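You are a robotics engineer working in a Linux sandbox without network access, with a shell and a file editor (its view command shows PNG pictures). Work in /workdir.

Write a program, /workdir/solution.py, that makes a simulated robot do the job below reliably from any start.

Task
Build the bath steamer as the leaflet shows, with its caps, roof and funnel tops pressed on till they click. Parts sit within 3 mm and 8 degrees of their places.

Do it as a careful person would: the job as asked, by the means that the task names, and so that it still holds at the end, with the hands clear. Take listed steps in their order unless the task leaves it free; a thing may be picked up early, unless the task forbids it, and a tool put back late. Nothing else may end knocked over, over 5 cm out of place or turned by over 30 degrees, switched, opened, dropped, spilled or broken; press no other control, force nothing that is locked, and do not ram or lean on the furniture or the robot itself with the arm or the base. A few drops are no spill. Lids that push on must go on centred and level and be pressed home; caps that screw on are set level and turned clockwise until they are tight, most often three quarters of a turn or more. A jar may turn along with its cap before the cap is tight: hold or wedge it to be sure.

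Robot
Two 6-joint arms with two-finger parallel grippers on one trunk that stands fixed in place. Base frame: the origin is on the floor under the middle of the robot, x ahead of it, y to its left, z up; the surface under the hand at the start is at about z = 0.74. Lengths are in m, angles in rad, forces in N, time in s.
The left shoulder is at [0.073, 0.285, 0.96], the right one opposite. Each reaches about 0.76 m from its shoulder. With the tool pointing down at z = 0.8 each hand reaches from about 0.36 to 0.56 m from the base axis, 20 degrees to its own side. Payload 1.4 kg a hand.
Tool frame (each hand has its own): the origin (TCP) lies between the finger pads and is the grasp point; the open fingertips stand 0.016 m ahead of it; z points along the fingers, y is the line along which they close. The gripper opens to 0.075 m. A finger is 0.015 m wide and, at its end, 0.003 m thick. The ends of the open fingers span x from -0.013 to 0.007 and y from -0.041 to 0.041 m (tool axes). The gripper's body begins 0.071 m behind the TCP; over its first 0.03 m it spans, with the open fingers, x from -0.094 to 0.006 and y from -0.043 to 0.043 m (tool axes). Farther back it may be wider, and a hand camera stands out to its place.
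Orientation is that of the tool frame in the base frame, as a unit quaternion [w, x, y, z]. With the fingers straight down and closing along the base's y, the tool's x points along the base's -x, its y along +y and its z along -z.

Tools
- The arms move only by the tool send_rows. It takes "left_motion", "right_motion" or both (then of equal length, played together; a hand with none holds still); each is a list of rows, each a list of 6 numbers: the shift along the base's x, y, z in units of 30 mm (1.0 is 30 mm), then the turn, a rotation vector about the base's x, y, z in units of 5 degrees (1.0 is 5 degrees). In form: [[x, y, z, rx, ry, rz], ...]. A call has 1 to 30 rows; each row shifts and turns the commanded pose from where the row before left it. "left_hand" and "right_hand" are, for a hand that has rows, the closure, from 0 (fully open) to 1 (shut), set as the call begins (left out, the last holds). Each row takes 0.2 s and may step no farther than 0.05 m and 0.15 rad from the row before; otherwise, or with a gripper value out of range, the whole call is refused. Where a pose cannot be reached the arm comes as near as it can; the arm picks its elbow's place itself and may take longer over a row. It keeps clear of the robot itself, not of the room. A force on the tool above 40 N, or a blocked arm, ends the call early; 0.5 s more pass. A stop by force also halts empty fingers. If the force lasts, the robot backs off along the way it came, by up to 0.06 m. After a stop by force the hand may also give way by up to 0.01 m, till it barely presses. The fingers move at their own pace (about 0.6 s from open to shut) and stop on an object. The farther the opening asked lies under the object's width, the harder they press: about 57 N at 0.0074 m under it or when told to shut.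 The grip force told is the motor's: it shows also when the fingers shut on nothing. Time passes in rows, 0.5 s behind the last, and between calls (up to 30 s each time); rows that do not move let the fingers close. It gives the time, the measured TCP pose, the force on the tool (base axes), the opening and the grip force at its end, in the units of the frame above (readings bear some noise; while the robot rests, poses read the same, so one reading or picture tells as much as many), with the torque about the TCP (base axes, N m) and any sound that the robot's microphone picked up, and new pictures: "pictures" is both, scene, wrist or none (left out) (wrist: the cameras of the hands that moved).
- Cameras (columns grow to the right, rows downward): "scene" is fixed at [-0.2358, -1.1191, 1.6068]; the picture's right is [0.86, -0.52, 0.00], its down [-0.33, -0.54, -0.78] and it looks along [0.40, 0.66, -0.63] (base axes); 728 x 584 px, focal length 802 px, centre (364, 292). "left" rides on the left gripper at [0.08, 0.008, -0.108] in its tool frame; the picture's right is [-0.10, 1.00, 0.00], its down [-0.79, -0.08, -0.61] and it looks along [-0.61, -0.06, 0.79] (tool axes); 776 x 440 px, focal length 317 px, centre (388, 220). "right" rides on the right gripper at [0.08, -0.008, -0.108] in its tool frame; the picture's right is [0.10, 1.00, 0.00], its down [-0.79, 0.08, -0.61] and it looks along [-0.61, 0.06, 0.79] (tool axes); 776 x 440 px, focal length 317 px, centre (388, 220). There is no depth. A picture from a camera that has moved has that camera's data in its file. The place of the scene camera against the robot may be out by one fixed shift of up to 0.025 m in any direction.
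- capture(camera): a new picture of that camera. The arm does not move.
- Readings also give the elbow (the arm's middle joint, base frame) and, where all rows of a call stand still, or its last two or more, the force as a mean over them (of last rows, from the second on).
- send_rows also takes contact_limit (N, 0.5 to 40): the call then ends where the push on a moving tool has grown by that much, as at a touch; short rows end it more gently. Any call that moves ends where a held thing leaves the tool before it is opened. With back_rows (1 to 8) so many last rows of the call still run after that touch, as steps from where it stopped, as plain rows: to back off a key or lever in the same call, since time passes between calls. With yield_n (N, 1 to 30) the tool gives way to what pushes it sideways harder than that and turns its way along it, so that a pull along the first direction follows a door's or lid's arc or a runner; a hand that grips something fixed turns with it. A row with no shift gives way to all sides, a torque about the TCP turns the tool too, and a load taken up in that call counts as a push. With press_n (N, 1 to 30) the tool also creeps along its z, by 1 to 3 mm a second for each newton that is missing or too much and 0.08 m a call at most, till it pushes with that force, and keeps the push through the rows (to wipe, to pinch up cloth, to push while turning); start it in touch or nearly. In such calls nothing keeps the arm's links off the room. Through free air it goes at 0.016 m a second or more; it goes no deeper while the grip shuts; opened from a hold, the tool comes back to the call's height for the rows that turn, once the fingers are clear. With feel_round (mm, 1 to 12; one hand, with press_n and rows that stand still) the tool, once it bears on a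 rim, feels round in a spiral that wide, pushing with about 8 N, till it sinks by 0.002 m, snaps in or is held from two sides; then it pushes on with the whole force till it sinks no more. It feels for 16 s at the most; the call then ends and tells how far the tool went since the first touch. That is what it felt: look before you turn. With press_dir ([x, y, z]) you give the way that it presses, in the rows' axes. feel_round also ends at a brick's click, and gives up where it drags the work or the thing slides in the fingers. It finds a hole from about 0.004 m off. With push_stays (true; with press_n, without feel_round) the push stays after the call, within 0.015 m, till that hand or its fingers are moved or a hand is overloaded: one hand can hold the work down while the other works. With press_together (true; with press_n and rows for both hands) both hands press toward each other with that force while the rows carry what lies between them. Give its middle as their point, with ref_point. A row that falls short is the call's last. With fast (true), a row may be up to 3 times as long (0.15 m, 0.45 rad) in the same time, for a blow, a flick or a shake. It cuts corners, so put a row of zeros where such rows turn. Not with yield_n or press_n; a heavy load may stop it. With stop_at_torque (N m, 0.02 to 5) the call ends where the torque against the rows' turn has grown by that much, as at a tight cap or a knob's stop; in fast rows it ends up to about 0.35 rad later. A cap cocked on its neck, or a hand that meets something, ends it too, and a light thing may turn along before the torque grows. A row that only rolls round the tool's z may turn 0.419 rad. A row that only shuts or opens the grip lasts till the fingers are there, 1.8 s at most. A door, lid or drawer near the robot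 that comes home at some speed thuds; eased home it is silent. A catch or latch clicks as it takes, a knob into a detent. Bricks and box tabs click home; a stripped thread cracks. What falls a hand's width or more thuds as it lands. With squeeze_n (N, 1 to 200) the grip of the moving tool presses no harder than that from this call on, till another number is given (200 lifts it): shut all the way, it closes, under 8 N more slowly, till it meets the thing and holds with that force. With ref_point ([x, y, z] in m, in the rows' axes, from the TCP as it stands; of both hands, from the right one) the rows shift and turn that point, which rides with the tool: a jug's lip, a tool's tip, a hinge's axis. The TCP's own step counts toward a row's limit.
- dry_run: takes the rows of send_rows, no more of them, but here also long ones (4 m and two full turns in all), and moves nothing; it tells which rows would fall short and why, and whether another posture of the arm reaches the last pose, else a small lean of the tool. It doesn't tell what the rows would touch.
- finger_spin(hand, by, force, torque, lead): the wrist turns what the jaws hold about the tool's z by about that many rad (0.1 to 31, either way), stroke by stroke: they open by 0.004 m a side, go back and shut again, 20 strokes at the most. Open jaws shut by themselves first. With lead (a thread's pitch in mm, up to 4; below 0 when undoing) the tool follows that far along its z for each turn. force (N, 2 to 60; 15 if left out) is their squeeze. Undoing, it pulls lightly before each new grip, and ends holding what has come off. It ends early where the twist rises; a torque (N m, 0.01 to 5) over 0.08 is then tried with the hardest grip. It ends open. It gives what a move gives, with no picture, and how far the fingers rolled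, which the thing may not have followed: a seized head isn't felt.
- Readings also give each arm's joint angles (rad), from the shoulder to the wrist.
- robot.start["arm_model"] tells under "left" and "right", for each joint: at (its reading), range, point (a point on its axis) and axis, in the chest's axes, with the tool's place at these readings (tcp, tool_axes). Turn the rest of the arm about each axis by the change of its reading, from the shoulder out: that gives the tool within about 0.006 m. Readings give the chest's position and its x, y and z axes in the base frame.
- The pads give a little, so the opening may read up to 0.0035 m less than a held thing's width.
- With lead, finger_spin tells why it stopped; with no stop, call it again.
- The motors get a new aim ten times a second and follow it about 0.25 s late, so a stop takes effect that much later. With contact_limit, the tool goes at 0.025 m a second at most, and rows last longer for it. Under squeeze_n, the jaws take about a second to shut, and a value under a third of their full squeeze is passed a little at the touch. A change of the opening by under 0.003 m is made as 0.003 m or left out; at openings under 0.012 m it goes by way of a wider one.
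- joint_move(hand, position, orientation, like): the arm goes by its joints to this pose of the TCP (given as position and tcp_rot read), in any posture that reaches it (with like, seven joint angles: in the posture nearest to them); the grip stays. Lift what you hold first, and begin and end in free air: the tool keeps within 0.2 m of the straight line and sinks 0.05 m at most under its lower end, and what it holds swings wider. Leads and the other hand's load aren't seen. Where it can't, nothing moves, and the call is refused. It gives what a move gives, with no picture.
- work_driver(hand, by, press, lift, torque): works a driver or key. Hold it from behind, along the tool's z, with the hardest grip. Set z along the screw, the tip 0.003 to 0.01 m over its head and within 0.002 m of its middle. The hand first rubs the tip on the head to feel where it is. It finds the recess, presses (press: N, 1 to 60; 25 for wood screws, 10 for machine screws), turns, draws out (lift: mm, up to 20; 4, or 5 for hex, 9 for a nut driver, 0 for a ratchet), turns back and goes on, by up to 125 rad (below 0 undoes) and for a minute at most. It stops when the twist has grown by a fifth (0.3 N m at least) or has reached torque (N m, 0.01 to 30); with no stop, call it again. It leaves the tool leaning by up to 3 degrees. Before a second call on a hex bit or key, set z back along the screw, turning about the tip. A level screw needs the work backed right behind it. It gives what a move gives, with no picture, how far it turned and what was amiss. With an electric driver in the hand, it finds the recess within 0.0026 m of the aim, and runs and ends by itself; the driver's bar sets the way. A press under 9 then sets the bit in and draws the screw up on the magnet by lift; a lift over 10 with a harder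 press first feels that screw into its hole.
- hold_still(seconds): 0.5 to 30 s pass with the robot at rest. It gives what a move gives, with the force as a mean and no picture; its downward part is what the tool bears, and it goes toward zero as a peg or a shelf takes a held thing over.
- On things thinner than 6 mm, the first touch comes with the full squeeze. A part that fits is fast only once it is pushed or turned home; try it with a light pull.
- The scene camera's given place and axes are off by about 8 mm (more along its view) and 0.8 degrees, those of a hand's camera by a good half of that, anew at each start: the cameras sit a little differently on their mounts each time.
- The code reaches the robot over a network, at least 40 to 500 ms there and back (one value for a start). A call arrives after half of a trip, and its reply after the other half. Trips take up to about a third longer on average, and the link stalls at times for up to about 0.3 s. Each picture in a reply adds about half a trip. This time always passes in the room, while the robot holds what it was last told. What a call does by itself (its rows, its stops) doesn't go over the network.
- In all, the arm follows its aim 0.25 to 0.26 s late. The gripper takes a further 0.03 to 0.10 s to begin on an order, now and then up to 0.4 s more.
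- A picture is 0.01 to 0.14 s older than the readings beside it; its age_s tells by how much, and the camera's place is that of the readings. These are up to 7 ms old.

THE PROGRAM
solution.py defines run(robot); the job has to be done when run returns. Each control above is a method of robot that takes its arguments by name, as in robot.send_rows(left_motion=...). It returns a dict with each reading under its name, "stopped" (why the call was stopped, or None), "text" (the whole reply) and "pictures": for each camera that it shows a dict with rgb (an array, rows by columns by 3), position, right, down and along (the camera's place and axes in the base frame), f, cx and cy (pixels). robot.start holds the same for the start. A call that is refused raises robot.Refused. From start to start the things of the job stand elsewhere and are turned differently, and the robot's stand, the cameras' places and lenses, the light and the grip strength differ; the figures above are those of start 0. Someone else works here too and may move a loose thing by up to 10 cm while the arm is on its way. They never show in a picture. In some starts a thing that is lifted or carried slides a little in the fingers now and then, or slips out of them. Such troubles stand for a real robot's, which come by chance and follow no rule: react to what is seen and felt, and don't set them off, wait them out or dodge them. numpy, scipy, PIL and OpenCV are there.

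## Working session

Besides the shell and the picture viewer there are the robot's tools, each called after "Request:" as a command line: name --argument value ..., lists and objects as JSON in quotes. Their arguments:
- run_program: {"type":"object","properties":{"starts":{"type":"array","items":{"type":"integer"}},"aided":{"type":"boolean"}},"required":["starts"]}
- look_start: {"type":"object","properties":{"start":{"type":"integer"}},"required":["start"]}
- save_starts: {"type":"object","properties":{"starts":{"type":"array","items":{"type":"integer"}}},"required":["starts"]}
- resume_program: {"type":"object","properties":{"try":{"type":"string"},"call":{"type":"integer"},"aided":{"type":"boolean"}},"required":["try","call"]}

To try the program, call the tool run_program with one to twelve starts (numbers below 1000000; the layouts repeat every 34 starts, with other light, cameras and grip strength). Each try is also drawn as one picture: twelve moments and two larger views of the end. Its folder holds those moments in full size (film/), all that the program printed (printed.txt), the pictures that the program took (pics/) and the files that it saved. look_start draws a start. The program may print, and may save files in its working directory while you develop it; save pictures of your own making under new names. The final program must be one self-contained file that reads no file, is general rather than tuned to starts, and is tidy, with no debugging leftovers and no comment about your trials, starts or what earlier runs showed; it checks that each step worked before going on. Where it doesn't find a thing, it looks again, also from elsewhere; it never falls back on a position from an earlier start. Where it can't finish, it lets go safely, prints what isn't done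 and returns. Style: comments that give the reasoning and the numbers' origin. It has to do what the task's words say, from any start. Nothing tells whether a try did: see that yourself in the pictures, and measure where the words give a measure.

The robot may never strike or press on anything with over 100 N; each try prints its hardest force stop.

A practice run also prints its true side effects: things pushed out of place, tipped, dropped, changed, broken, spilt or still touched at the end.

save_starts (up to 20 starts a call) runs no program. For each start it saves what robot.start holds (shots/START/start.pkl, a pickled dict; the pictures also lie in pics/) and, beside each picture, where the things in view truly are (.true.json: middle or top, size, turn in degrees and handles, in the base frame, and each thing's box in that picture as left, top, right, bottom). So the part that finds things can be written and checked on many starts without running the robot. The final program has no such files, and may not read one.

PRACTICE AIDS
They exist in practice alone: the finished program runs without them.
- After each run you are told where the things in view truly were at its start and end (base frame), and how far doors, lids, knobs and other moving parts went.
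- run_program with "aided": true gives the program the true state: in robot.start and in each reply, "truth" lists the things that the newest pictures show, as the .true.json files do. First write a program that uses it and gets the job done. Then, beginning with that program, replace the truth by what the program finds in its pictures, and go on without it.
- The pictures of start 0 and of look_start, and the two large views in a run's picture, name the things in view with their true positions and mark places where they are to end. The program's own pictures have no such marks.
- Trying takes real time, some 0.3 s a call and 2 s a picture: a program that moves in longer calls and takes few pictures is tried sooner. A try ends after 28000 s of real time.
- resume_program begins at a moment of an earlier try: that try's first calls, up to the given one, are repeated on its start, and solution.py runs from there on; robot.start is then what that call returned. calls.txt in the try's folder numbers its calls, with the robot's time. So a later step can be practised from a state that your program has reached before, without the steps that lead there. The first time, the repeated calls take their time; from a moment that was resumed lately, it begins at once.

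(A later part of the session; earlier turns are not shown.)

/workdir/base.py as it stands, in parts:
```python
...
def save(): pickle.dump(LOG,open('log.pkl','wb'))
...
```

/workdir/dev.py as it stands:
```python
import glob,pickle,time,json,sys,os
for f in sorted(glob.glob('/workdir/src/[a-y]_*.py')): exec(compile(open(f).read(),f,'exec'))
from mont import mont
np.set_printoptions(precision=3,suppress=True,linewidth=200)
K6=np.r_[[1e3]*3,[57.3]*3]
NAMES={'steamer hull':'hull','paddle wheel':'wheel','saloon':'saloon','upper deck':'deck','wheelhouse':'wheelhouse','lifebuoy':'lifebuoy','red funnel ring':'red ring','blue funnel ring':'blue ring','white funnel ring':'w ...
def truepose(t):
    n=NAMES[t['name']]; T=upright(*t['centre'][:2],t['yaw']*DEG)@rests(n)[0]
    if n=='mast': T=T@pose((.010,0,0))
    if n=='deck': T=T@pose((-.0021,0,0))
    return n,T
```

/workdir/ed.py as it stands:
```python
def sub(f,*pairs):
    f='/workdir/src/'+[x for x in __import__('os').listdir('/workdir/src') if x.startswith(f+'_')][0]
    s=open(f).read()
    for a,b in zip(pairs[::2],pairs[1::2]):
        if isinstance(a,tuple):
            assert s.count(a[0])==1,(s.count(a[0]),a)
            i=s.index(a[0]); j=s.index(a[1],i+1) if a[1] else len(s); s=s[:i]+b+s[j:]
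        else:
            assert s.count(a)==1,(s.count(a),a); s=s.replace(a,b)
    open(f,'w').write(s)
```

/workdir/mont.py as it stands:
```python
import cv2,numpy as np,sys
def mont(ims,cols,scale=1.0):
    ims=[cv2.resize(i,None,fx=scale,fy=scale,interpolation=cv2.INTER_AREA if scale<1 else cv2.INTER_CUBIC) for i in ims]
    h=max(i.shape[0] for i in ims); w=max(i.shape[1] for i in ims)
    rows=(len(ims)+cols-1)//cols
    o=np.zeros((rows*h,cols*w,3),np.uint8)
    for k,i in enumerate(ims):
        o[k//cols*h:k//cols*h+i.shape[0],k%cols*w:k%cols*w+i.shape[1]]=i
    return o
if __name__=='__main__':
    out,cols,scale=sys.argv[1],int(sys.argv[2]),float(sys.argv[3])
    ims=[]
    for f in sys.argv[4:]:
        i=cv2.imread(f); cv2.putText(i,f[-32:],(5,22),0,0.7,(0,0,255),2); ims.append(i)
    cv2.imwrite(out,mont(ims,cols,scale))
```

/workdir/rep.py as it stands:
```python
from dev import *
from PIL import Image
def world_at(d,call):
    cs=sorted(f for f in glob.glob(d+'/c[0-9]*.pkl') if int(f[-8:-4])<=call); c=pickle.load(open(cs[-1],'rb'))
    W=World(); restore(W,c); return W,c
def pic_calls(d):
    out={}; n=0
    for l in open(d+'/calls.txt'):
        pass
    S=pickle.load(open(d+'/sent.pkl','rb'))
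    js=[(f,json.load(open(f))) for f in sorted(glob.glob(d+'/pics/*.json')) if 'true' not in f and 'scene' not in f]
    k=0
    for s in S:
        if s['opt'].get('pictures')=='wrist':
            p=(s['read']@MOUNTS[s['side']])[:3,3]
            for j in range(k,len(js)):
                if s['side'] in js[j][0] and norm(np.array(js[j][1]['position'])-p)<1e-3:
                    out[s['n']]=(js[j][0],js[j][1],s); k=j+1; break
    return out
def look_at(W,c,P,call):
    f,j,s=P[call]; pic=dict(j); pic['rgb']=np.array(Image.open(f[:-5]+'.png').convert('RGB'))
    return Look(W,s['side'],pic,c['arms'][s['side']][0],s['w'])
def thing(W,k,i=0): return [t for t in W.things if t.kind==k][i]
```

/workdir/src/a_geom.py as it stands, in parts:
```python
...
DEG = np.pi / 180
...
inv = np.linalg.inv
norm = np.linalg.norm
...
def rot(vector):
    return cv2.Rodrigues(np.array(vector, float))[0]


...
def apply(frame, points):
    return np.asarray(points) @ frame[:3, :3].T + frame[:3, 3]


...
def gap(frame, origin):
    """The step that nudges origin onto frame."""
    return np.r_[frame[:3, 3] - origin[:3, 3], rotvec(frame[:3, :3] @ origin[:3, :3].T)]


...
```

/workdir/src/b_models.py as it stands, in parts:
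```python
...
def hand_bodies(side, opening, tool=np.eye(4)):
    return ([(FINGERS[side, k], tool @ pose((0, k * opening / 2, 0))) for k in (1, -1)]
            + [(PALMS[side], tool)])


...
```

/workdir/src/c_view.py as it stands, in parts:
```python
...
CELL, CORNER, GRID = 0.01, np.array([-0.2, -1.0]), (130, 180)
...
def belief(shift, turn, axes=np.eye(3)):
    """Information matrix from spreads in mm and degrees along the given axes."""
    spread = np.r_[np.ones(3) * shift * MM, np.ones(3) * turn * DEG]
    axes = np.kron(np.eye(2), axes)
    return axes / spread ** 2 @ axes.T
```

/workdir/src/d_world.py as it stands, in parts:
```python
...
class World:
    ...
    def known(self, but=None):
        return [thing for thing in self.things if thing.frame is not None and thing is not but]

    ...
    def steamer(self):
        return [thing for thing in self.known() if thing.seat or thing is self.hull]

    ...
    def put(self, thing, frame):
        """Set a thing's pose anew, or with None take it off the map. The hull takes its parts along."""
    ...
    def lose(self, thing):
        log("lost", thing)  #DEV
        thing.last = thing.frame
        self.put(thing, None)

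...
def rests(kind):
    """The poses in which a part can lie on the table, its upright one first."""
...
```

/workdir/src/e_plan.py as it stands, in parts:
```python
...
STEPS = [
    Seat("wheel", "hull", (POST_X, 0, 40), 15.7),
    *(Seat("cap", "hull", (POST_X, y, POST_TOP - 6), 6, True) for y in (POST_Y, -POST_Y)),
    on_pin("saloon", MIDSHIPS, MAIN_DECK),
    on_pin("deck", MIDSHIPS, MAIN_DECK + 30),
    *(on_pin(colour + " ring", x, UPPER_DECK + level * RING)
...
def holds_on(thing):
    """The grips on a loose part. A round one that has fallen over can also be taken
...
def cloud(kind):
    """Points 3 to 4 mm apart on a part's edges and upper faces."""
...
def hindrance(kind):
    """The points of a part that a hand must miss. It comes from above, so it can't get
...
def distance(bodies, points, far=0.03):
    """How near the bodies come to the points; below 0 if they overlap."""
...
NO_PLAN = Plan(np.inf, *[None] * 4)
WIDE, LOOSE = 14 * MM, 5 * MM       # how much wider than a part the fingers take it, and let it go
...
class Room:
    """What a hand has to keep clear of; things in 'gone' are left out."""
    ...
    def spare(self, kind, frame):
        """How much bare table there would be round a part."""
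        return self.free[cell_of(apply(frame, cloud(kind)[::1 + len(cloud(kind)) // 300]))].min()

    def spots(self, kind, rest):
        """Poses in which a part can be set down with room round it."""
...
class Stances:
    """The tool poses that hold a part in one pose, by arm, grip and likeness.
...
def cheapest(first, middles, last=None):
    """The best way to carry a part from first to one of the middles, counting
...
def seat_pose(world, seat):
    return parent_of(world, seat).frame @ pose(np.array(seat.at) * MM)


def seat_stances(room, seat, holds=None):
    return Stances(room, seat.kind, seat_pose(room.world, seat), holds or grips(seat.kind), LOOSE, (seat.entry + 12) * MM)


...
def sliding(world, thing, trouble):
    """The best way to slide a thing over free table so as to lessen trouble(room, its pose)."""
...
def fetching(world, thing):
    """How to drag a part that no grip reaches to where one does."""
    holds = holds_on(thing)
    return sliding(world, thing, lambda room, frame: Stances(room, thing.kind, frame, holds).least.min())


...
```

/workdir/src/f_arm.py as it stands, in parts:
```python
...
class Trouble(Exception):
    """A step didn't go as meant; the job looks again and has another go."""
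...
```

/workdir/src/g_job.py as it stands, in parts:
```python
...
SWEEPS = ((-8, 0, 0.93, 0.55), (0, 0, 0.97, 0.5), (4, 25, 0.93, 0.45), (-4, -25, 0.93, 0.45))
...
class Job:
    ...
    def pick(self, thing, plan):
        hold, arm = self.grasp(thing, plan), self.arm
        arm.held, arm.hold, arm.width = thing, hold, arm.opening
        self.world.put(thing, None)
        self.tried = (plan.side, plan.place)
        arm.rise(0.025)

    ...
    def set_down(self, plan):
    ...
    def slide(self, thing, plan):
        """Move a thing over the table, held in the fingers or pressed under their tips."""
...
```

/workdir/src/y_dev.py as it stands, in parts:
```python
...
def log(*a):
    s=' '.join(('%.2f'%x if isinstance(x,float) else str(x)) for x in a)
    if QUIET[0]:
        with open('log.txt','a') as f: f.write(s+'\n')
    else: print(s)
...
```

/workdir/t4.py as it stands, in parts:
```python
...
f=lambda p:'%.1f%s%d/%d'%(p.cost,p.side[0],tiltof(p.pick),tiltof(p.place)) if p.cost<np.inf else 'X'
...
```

```bash
cd /workdir; for s in 32 34 35 36 37 40; do echo "== $s"; grep -E "^(DROP|TROUBLE|found|lost|glimpse|CLEAR|FETCH|TOW)|False call|None inf" runs/026_start$s/log.txt | grep -v " dropped" | sed 's/  */ /g' | awk '{k=$1 $3 $4 $5; if($1=="TROUBLE" && k==p){n++; next} if(n) print "  x" n; n=0; p=k; print}' | cut -c1-90 | head -34; done
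```

```text
== 32
found deck 0.94 [316.7 -62.2 740. ] 1.00
found roof 0.70 [ 319.7 -253.3 740. ] 1.00
found sailor 0.84 [ 310.9 -335.5 740. ] 1.00
found captain 0.87 [ 374.3 -474. 740. ] 1.00
found red ring 0.84 [ 308.1 -565.3 740. ] 1.00
found blue ring 0.98 [ 383.6 -616.1 740. ] 1.00
found white ring 0.83 [ 332.5 -390.9 740. ] 1.00
found funnel top 0.96 [ 584.7 -445.2 740. ] 1.00
found red ring 0.67 [ 267.2 -419.8 740. ] 1.00
found blue ring 0.98 [ 540.9 -375.1 740. ] 1.00
found white ring 0.81 [ 435.6 -664.7 740. ] 1.00
found mast 0.74 [ 468. -529.4 740. ] 1.00
found funnel top 0.96 [ 464.4 -470.5 740. ] 1.00
found wheelhouse 0.84 [ 548.5 -127.6 740. ] 1.00
found cap 0.91 [519.3 -9.5 740. ] 1.00
found cap 0.91 [591.4 1.5 740. ] 1.00
found wheel 0.75 [452.4 63.5 765.8] 1.00
found lifebuoy 0.77 [ 533.1 -279.6 740. ] 1.00
found saloon 0.88 [679.7 148.8 740. ] 1.00
found hull 0.93 [ 446.7 -198.6 740. ] 1.00
DROP saloon [ 533.2 -102.3 871. ]
found saloon 0.74 [653.2 -78.3 740. ] 1.00
saloon None inf False call 113 
CLEAR None inf
FETCH 5.52
saloon left 4.63 False call 136 [34, 34]
DROP deck [306.9 -65. 889.1]
glimpse deck 0.90 [310.8 -62.9 740. ] 1.00
found deck 0.92 [308. -62.2 740. ] 1.00
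DROP blue ring [ 469.3 -245.7 887. ]
glimpse blue ring 0.91 [ 491.1 -248.9 788.4] 0.00
glimpse blue ring 0.87 [ 474.9 -243.8 788.5] 0.00
glimpse blue ring 0.85 [ 491.4 -244.4 788.5] 0.00
found blue ring 0.77 [ 487.4 -246.3 788.5] 0.00
== 34
found hull 0.84 [ 383.6 -199.6 740. ] 1.00
found roof 0.73 [ 258.3 -130.6 740. ] 1.00
found wheelhouse 0.81 [ 262.1 -217.1 740. ] 1.00
found mast 0.75 [ 337.7 -509.2 740. ] 1.00
found red ring 0.77 [ 484.6 -450.2 740. ] 1.00
found blue ring 0.94 [ 265.8 -402. 740. ] 1.00
found white ring 0.69 [ 282.4 -496.8 740. ] 1.00
found funnel top 0.82 [ 403.1 -522.4 740. ] 1.00
found white ring 0.71 [470.6 -67.8 740. ] 1.00
found sailor 0.88 [ 478.8 -287.1 740. ] 1.00
found funnel top 0.87 [ 206.7 -462.8 740. ] 1.00
found deck 0.78 [294.4 197.9 740. ] 1.00
found wheel 0.84 [293.1 50.1 765.8] 1.00
found cap 0.86 [399.3 227.1 740. ] 1.00
found red ring 0.78 [ 203.2 -298.7 740. ] 1.00
found cap 0.94 [ 563.4 -136.6 740. ] 1.00
found blue ring 0.93 [ 558.4 -236.1 740. ] 1.00
found lifebuoy 0.68 [ 470.7 -366. 740. ] 1.00
found saloon 0.93 [500.1 71.6 740. ] 1.00
DROP wheel [305.7 36.1 814.2]
found wheel 0.79 [304.3 37. 765.8] 1.00
DROP saloon [489.2 0.6 834.9]
found saloon 0.95 [502.5 16.6 740. ] 1.00
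deck left 2.11 False call 174 [8, 8]
glimpse captain 0.60 [ 181.9 -564.6 740. ] 1.00
found captain 0.71 [ 184.2 -563.5 740. ] 1.00
DROP blue ring [ 354.1 -270.5 883.8]
glimpse blue ring 0.80 [ 363.6 -271.3 788.6] 0.00
glimpse blue ring 0.82 [ 364.9 -255. 788.6] 0.00
glimpse blue ring 0.91 [ 367. -254.3 788.6] 0.00
found blue ring 0.86 [ 368.1 -254.5 788.6] 0.00
DROP blue ring [ 531.4 -219. 824.3]
found blue ring 0.91 [ 484.8 -211.5 740. ] 1.00
DROP white ring [425.9 -95.9 844.4]
== 35
found hull 0.92 [401.5 -33.7 740. ] 1.00
found wheel 0.73 [200.3 64. 765.8] 1.00
found roof 0.71 [ 262.4 -309.6 740. ] 1.00
found wheelhouse 0.89 [287.5 161. 740. ] 1.00
found sailor 0.87 [285.7 -5.8 740. ] 1.00
found red ring 0.75 [ 459.1 -257.3 740. ] 1.00
found blue ring 0.91 [222.5 -53.4 740. ] 1.00
found white ring 0.84 [ 249.4 -219.1 740. ] 1.00
found funnel top 0.96 [ 516.7 -286.7 740. ] 1.00
found cap 0.85 [290.4 79.5 740. ] 1.00
found red ring 0.67 [ 302.7 -172. 740. ] 1.00
found blue ring 0.97 [ 491. -204.6 740. ] 1.00
found white ring 0.85 [497.9 -96.1 740. ] 1.00
found captain 0.87 [ 360.9 -278.6 740. ] 1.00
found lifebuoy 0.71 [ 511.4 -380.5 740. ] 1.00
found deck 0.91 [284.4 313.8 740. ] 1.00
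found saloon 0.88 [463.7 312.2 740. ] 1.00
found cap 0.87 [493.3 234. 740. ] 1.00
found mast 0.72 [ 492.2 -441.7 740. ] 1.00
found funnel top 0.96 [ 574.8 -374.3 740. ] 1.00
DROP cap [420.2 167.8 822.6]
found cap 0.89 [412.7 176.1 740. ] 1.00
DROP white ring [472.3 -72.1 837.9]
found white ring 0.92 [ 475.4 -108.4 752.4] 0.00
DROP white ring [ 319.1 -146.3 923.2]
found white ring 0.90 [ 299.4 -168.3 752.4] 0.00
white ring right 6.00 False call 217 [5, 5]
TROUBLE 226 the white ring slipped out of the fingers
found white ring 0.85 [ 298.3 -146.6 752.4] 0.00
white ring right 6.00 False call 251 [5, 5]
DROP red ring [ 450.9 -176.3 837.4]
found red ring 0.65 [ 457.4 -177.3 740. ] 1.00
DROP wheelhouse [331.6 42.1 914.6]
TROUBLE 446 the wheelhouse can't be found
== 36
found red ring 0.82 [ 432.8 -599.7 740. ] 1.00
found blue ring 0.89 [ 272.2 -552.3 740. ] 1.00
found white ring 0.87 [ 300.9 -314.8 740. ] 1.00
found funnel top 0.94 [ 393.3 -431.3 740. ] 1.00
found funnel top 0.96 [ 539. -473. 740.] 1.00
found sailor 0.83 [ 420.6 -383.8 740. ] 1.00
found captain 0.82 [ 512.3 -315.2 740. ] 1.00
found hull 0.88 [ 399.3 -132.8 740. ] 1.00
found deck 0.86 [311.8 152.3 740. ] 1.00
found saloon 0.86 [534.2 111.4 740. ] 1.00
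found wheelhouse 0.84 [504.6 -68. 740. ] 1.00
found cap 0.89 [475.7 216.9 740. ] 1.00
found roof 0.79 [277.3 -29.2 740. ] 1.00
found mast 0.83 [ 267.2 -150.2 740. ] 1.00
found lifebuoy 0.72 [ 330.8 -411.1 740. ] 1.00
found blue ring 0.97 [ 566.9 -362.7 740. ] 1.00
found white ring 0.79 [ 594.7 -288.7 740. ] 1.00
found red ring 0.83 [ 671.9 -518.1 740. ] 1.00
found wheel 0.79 [ 505.2 -177.8 765.8] 1.00
found cap 0.90 [719.9 133. 740. ] 1.00
DROP wheel [ 438.1 -256.6 845.9]
lost captain
found captain 0.80 [ 522.5 -330. 749.7] 0.00
TROUBLE 56 the wheel can't be found
== 37
found wheelhouse 0.88 [302.8 -72.3 740. ] 1.00
found mast 0.79 [ 372.3 -266. 740. ] 1.00
found sailor 0.86 [ 353.8 -532.6 740. ] 1.00
found lifebuoy 0.68 [ 316.2 -288.1 740. ] 1.00
found red ring 0.87 [ 430.6 -631.3 740. ] 1.00
found blue ring 0.94 [ 402.7 -194. 740. ] 1.00
found white ring 0.77 [ 337.9 -639.3 740. ] 1.00
found funnel top 0.86 [ 327.2 -490.2 740. ] 1.00
found cap 0.83 [375.3 -67.2 740. ] 1.00
found white ring 0.78 [ 501.3 -618.2 740. ] 1.00
found funnel top 0.94 [ 610.8 -392.7 740. ] 1.00
found blue ring 0.85 [ 484.4 -456.4 740. ] 1.00
found deck 0.79 [363.4 156.4 740. ] 1.00
found wheel 0.73 [498.4 50.1 765.8] 1.00
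found red ring 0.83 [ 552.1 -550.6 740. ] 1.00
found hull 0.85 [ 509.8 -224.2 740. ] 1.00
found roof 0.79 [ 610.9 -116.7 740. ] 1.00
found saloon 0.86 [640.1 102. 740. ] 1.00
found cap 0.93 [542.5 214.3 740. ] 1.00
found captain 0.85 [ 414.4 -436.8 740. ] 1.00
DROP wheel [498.8 -10.6 824.6]
found wheel 0.76 [509.6 -36. 765.8] 1.00
DROP cap [498.7 14.5 835.5]
found cap 0.89 [498.4 17.4 740. ] 1.00
saloon left 5.03 False call 127 [34, 34]
DROP deck [362.2 154.5 852.2]
glimpse deck 0.84 [362. 158.5 740. ] 1.00
found deck 0.93 [360.8 153.7 740. ] 1.00
DROP blue ring [ 501.8 -377.9 817. ]
found blue ring 0.87 [ 538.8 -468.8 752.4] 0.00
DROP funnel top [ 600.4 -373. 794.3]
found funnel top 0.88 [ 595.1 -370.3 752.2] 0.16
DROP wheelhouse [ 434.1 -180.9 920.8]
found wheelhouse 0.77 [ 434.7 -182.4 740. ] 1.00
== 40
found roof 0.74 [ 438.5 -314.6 740. ] 1.00
found wheelhouse 0.79 [375.9 114.6 740. ] 1.00
found sailor 0.84 [ 368.4 -418. 740. ] 1.00
found red ring 0.81 [631.7 -33. 740. ] 1.00
found blue ring 0.96 [ 670.6 -182.3 740. ] 1.00
found white ring 0.75 [ 326.3 -382.8 740. ] 1.00
found funnel top 0.90 [ 349.6 -180.9 740. ] 1.00
found cap 0.75 [356.8 21.3 740. ] 1.00
found white ring 0.77 [ 504.5 -384.9 740. ] 1.00
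found deck 0.88 [364.5 352.4 740. ] 1.00
found lifebuoy 0.75 [643.2 62.3 740. ] 1.00
found captain 0.86 [341.8 -18.6 740. ] 1.00
found cap 0.91 [486.5 262. 740. ] 1.00
found red ring 0.79 [ 558.6 -490.3 740. ] 1.00
found blue ring 0.97 [ 588.1 -335. 740. ] 1.00
found funnel top 0.93 [ 657.6 -532.7 740. ] 1.00
found mast 0.78 [ 582.2 -115.7 740. ] 1.00
found hull 0.88 [484.7 -59.8 740. ] 1.00
found saloon 0.87 [599.7 360.4 740. ] 1.00
found wheel 0.74 [573.2 209.5 765.8] 1.00
DROP wheel [534.5 179.6 818. ]
found wheel 0.78 [484.9 211.5 765.8] 1.00
DROP cap [501.3 146.9 834.8]
found cap 0.80 [502. 147.4 740. ] 1.00
DROP cap [387.5 57.7 816.7]
found cap 0.88 [380. 63. 740.] 1.00
DROP red ring [ 578.2 -222.9 863.2]
found red ring 0.69 [ 561.2 -223.6 740. ] 1.00
DROP blue ring [ 551.9 -172.9 864.6]
found blue ring 0.94 [ 567.5 -169.2 752.4] 0.00
lost blue ring
found blue ring 0.94 [ 658.6 -120.3 740. ] 1.00
lost blue ring
TROUBLE 240 the blue ring isn't where it was
```

```bash
cd /workdir && cat > ld.sh <<'E'
for d in "$@"; do echo "== $d"; sed -n '/^missing/,$p' $d/log.txt > /tmp/l.txt; [ -s /tmp/l.txt ] || cp $d/log.txt /tmp/l.txt; grep -E "^(DROP|TROUBLE|found|lost|CLEAR|FETCH|TOW)|False call|None inf" /tmp/l.txt | grep -v " dropped" | sed 's/  */ /g' | awk '{k=$1 $3 $4 $5; if($1=="TROUBLE" && k==p){n++; next} if(n) print "  x" n; n=0; p=k; print}' | cut -c1-80 | tail -n +${F:-1} | head -${N:-20}; done
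E
chmod +x ld.sh; F=11 N=14 ./ld.sh runs/026_start32;  F=12 N=4 ./ld.sh runs/026_start34; F=14 N=22 ./ld.sh runs/026_start37; F=15 N=14 ./ld.sh runs/026_start40; cd runs; ls 026_start32/film; python3 ../mont.py /tmp/m.png 3 0.8 $(for s in 32 34 35 36 37 40; do ls 026_start$s/film/* | sort | sed -n 12p; done)
```

```text
== runs/026_start32
DROP blue ring [ 414. -533.4 888.2]
found blue ring 0.93 [ 412.3 -532.9 740. ] 1.00
DROP white ring [ 397.8 -336.1 834.6]
found white ring 0.92 [ 380.2 -341.2 740. ] 1.00
blue ring right 8.03 False call 353 [-8, -8]
DROP funnel top [ 533. -298.7 867.8]
found funnel top 0.90 [ 526. -442. 755.8] -1.00
funnel top None inf False call 454 
CLEAR mast 0.53
funnel top None inf False call 471 
CLEAR captain 0.02
funnel top None inf False call 489 
CLEAR lifebuoy 0.02
funnel top None inf False call 505 
== runs/026_start34
found white ring 0.87 [499.3 -98.9 752.4] 0.00
DROP white ring [ 373.6 -367.1 901.2]
white ring right 6.00 False call 348 [5, 5]
TROUBLE 409 the white ring can't be found
== runs/026_start37
DROP mast [ 467.5 -315.4 827.1]
found mast 0.82 [ 432.3 -338.6 749.8] 0.00
mast right 7.34 False call 522 [51, -42]
TROUBLE 524 the mast isn't where it was
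mast right 10.16 False call 525 [-33, 63]
TROUBLE 528 the mast isn't where it was
mast None inf False call 529 
CLEAR captain 0.02
mast None inf False call 546 
CLEAR lifebuoy 0.02
mast right 10.59 False call 562 [54, -42]
DROP lifebuoy [476.8 -42.8 842.5]
found lifebuoy 0.70 [476.7 -18.5 740. ] 1.00
DROP sailor [ 517.1 -336.9 910.2]
found sailor 0.76 [584.6 -29.1 749.7] 0.00
sailor None inf False call 661 
CLEAR None inf
FETCH inf
lost sailor
TROUBLE 661 neither arm can bring the sailor to its place
found sailor 0.79 [585. -29.1 749.7] 0.00
sailor None inf False call 662 
== runs/026_start40
found blue ring 0.95 [ 659.8 -118.8 740. ] 1.00
DROP blue ring [530.3 -53.8 895.8]
found blue ring 0.75 [550.1 -60.3 740. ] 1.00
blue ring right 8.10 False call 255 [34, 34]
blue ring None inf False call 356 
CLEAR None inf
FETCH inf
lost blue ring
TROUBLE 356 neither arm can bring the blue ring to its place
found blue ring 0.92 [552.8 -60.3 740. ] 1.00
blue ring None inf False call 358 
CLEAR None inf
FETCH inf
lost blue ring
00_0s.png
01_45s.png
02_106s.png
03_168s.png
04_241s.png
05_336s.png
06_479s.png
07_672s.png
08_876s.png
09_1108s.png
10_1350s.png
11_1534s.png
```

View /tmp/m.png

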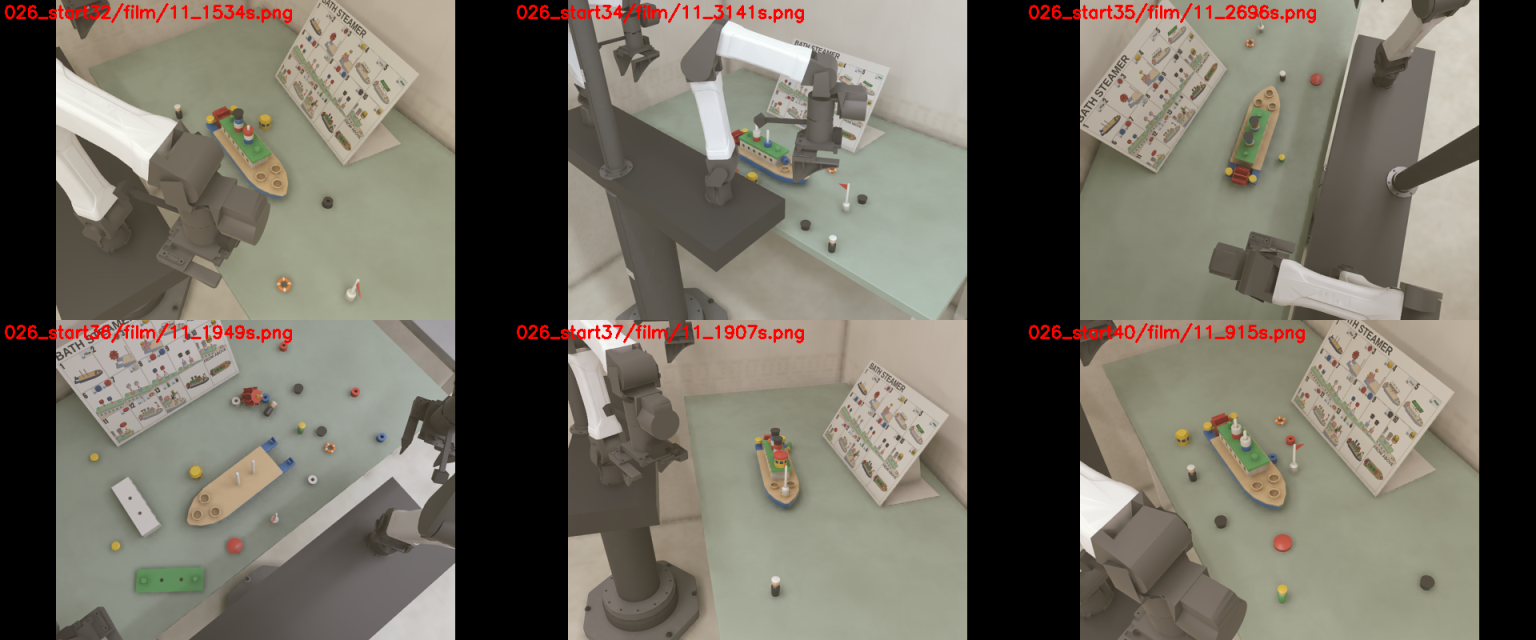

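```bash
cd /workdir/runs; python3 -c "
from PIL import Image
ims=[Image.open('026_start%d/film.png'%s) for s in (34,35)]
print(ims[0].size)
w,h=ims[0].size
o=Image.new('RGB',(w,2*int(h*.45)))
for i,im in enumerate(ims): o.paste(im.crop((0,h-int(h*.45),w,h)),(0,i*int(h*.45)))
o.save('/tmp/m.png')"; sed -n '/DROP white ring \[ 373/,$p' 026_start34/log.txt | grep -E "glimpse|found" | head -5;  sed -n '/DROP wheelhouse/,$p' 026_start35/log.txt | grep -E "glimpse|found" | head -5
```

```text
(1280, 1000)
TROUBLE 409 the white ring can't be found
TROUBLE 430 the white ring can't be found
glimpse white ring 0.76 [ 602.2 -369.4  752.4] 0.00
TROUBLE 456 the white ring can't be found
TROUBLE 482 the white ring can't be found
TROUBLE 446 the wheelhouse can't be found
TROUBLE 473 the wheelhouse can't be found
TROUBLE 500 the wheelhouse can't be found
TROUBLE 526 the wheelhouse can't be found
TROUBLE 552 the wheelhouse can't be found
```

View /tmp/m.png

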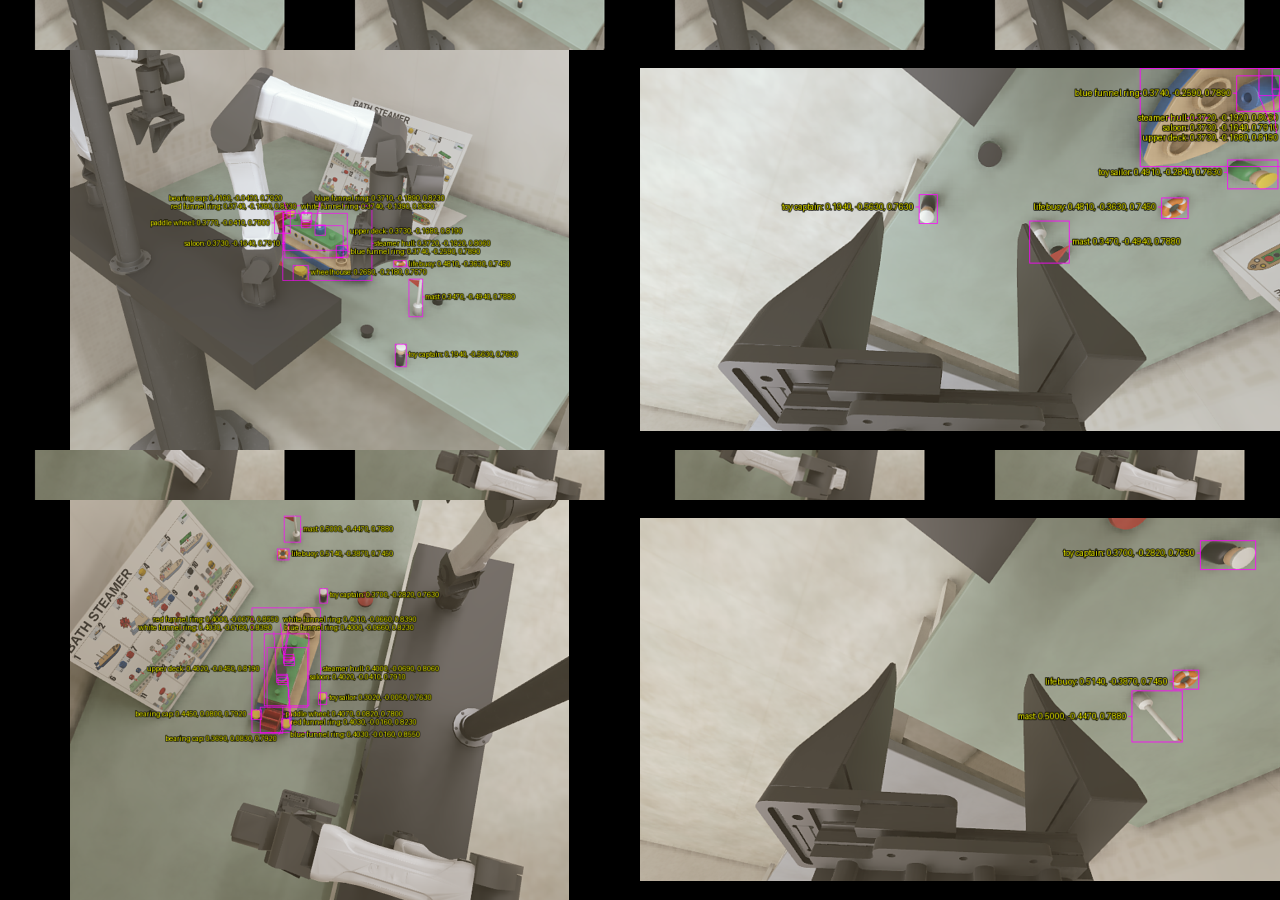

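```bash
cd /workdir && cat > /tmp/e.py <<'E'
from ed import sub
sub('e',
"def carrying(world, thing, seat):","def carrying(world, thing, seat, gone=()):",
"    room, kind, holds = Room(world, [thing]), thing.kind, holds_on(thing)","    room, kind, holds = Room(world, [thing, *gone]), thing.kind, holds_on(thing)",
"        if min(spare) >= np.clip(spare[0], CELL, 2 * CELL):","        if min(spare[1 + (spare[0] < CELL):]) >= np.clip(spare[0], CELL, 2 * CELL):",
("def clearing(world, wanted, stances_in):",None),
'''def freeing(world, thing):
    """How to slide the steamer away from a part that lies too close by it for a hand."""
    points = apply(thing.frame, cloud(thing.kind))

    def trouble(_, hull):
        return 150 * (0.11 - distance([(world.hull.solids, hull)], points, 0.11))

    plan = sliding(world, world.hull, trouble)
    return plan if plan.cost < trouble(None, world.hull.frame) else NO_PLAN


def clearing(world, wanted, seat):
    """A loose part that keeps the hand from the wanted one or from its seat, and how to set it aside."""
    places = np.array([wanted.frame, seat_pose(world, seat)])[:, :3, 3]
    near = [thing for thing in world.known(wanted)
            if thing not in world.steamer() and norm(thing.frame[:3, 3] - places, axis=1).min() < 0.22]
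    plan, direct = carrying(world, wanted, seat, near)
    if plan.cost == np.inf:
        return None, NO_PLAN
    access = plan if direct else cheapest(None, [seat_stances(Room(world, [wanted, *near]), seat)])
    hands = hand_bodies(plan.side, plan.grip.width + WIDE, plan.pick) + hand_bodies(access.side, access.grip.width, access.place)
    clear = {thing: distance(hands, apply(thing.frame, hindrance(thing.kind))) for thing in near}
    for thing in sorted((thing for thing in near if clear[thing] < 0.02), key=clear.get):
        room, holds = Room(world, [thing]), holds_on(thing)
        first = Stances(room, thing.kind, thing.frame, holds)
        for rest in rests(thing.kind):
            plan = cheapest(first, [Stances(room, thing.kind, frame, holds) for frame in room.spots(thing.kind, rest)
                                    if norm(frame[:3, 3] - places, axis=1).min() > 0.2])
            if plan.cost < np.inf:
                return thing, plan
    return None, NO_PLAN
''')
sub('g',
('''        if plan.cost == np.inf:
            access =''','''        self.pick(thing, plan)
        if not direct'''),
'''        if plan.cost == np.inf:
            return self.unblock(thing, seat)
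''',
'''    def advance(self, seats):''','''    def unblock(self, wanted, seat):
        """Neither arm can carry a part as things stand, so move what is in the way, the part or the steamer."""
        world = self.world
        thing, plan = clearing(world, wanted, seat)
        log("CLEAR", thing, plan.cost)  #DEV
        if thing:
            self.pick(thing, plan)
            return self.set_down(plan)
        for thing, planner in ((wanted, fetching), (world.hull, freeing)):
            plan = planner(world, wanted)
            log("FETCH", thing, plan.cost)  #DEV
            if plan.cost < np.inf:
                return self.slide(thing, plan)
        world.lose(wanted)      # so that it is looked at afresh, from near
        raise Trouble(f"neither arm can bring the {wanted} to its place")

    def advance(self, seats):''',
"        self.resets, self.sweeps = collections.Counter(), collections.Counter()","        self.resets = collections.Counter()",
'''SWEEPS[self.sweeps[thing] % len(SWEEPS)]
        self.sweeps[thing] += 1
''','''SWEEPS[thing.searches % len(SWEEPS)]
        thing.askew, thing.searches = thing.searches > 1, thing.searches + 1
''',
"        self.sweeps[thing] *= thing.frame is None","        thing.searches *= thing.frame is None",
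"or not self.sweeps[thing]:","or not thing.searches:",
"        arm.held, arm.hold, arm.width = thing, hold, arm.opening","        arm.held, arm.hold, arm.width, thing.askew = thing, hold, arm.opening, False")
sub('d',
'''        self.votes = 0.0 ''','''        self.searches = 0      # made for it in vain
        self.askew = False     # whether it may lean on something
        self.votes = 0.0 ''',
'"funnel top": (over, rot((0, 81 * DEG, 0))),\n             **dict.fromkeys(("roof", "cap", "wheelhouse"), (over, along)),',
'**dict.fromkeys(("roof", "cap", "wheelhouse"), (over, along)),\n             "funnel top": (over, along, rot((0, 81 * DEG, 0))),',
'''    return belief((30, 30, 0.3 * rocks''','''    if thing.askew:
        return belief((30, 30, 6), 15)
    return belief((30, 30, 0.3 * rocks''')
E
PYTHONPATH=/workdir python3 /tmp/e.py; cat > t30.py <<'E'
from rep import *
from t4 import f
for a in sys.argv[1:]:
    d,n=a.split('@'); W,c=world_at('runs/'+d,int(n)); t0=time.time()
    seats=[s for s in STEPS if not any(t.seat is s for t in W.things)]; seat=seats[0]
    th=[t for t in W.known() if t.kind==seat.kind and not t.seat][0]; print(a,th,th.frame[:3,3],th.frame[2,2])
    for k in range(6):
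        p,dr=carrying(W,th,seat); print('  ',f(p),dr,'%.0fs'%(time.time()-t0))
        if p.cost<np.inf:
            if dr: break
            th.frame=p.place@inv(p.grip.frame); continue
        o,p=clearing(W,th,seat)
        if o: print('   clear',o,f(p)); o.frame=p.place@inv(p.grip.frame); continue
        p=fetching(W,th)
        if p.cost<np.inf: print('   fetch',f(p),gap(p.place,p.pick)); th.frame=p.place@inv(p.grip.frame); continue
        p=freeing(W,th)
        if p.cost==np.inf: break
        print('   free',f(p),gap(p.place,p.pick)); W.put(W.hull,p.place@inv(p.grip.frame))
E
export OMP_NUM_THREADS=1 OPENBLAS_NUM_THREADS=1; (timeout 560 python3 t30.py 026_start32@454 026_start40@356 > /tmp/o1 2>&1 & timeout 560 python3 t30.py 026_start37@661 026_start37@529 > /tmp/o2 2>&1; wait); cat /tmp/o1 /tmp/o2
```

```text
026_start32@454 funnel top [ 0.526 -0.442  0.756] -0.9999999920749137
   10.5r50/-40 False 20s
   4.9r-40/50 True 22s
026_start40@356 blue ring [ 0.549 -0.062  0.74 ] 0.9999984817278906
   X False 2s
   free 8.0r8/8 [-0.093  0.063  0.    -0.     0.    -0.244]
   1.7r22/22 True 6s
026_start37@661 sailor [ 0.585 -0.032  0.75 ] 5.691548612546918e-05
   X False 29s
   free 2.8r40/40 [-0.067 -0.006  0.     0.    -0.     0.244]
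   7.3r50/-40 False 59s
   1.3r0/0 True 60s
026_start37@529 mast [ 0.431 -0.338  0.752] -0.09680701598593337
   X False 18s
   free 1.9r8/8 [ 0.075  0.028  0.     0.    -0.     0.489]
   X False 55s
```

```bash
cd /workdir && cat build.py && wc -l src/*.py && ls runs | tail -15
```

```text
import glob,sys,re
# usage: build.py [final | extra.py]
arg=sys.argv[1] if len(sys.argv)>1 else None
s=''.join(open(f).read() for f in sorted(glob.glob('/workdir/src/[a-x]_*.py')))
if arg=='final': s=''.join(l for l in s.splitlines(True) if '#DEV' not in l)
else:
    s+=open('/workdir/src/y_dev.py').read()
    if arg: s+=open(arg).read()
compile(s,'solution.py','exec')
open('/workdir/solution.py','w').write(s); print(len(s.splitlines()),'lines')
   140 src/a_geom.py
   163 src/b_models.py
   250 src/c_view.py
   415 src/d_world.py
   457 src/e_plan.py
   210 src/f_arm.py
   418 src/g_job.py
    65 src/y_dev.py
  2118 total
024_start21
024_start22
024_start24
024_start25
024_start27
024_start28
024_start30
024_start31
025_start19
026_start32
026_start34
026_start35
026_start36
026_start37
026_start40
```

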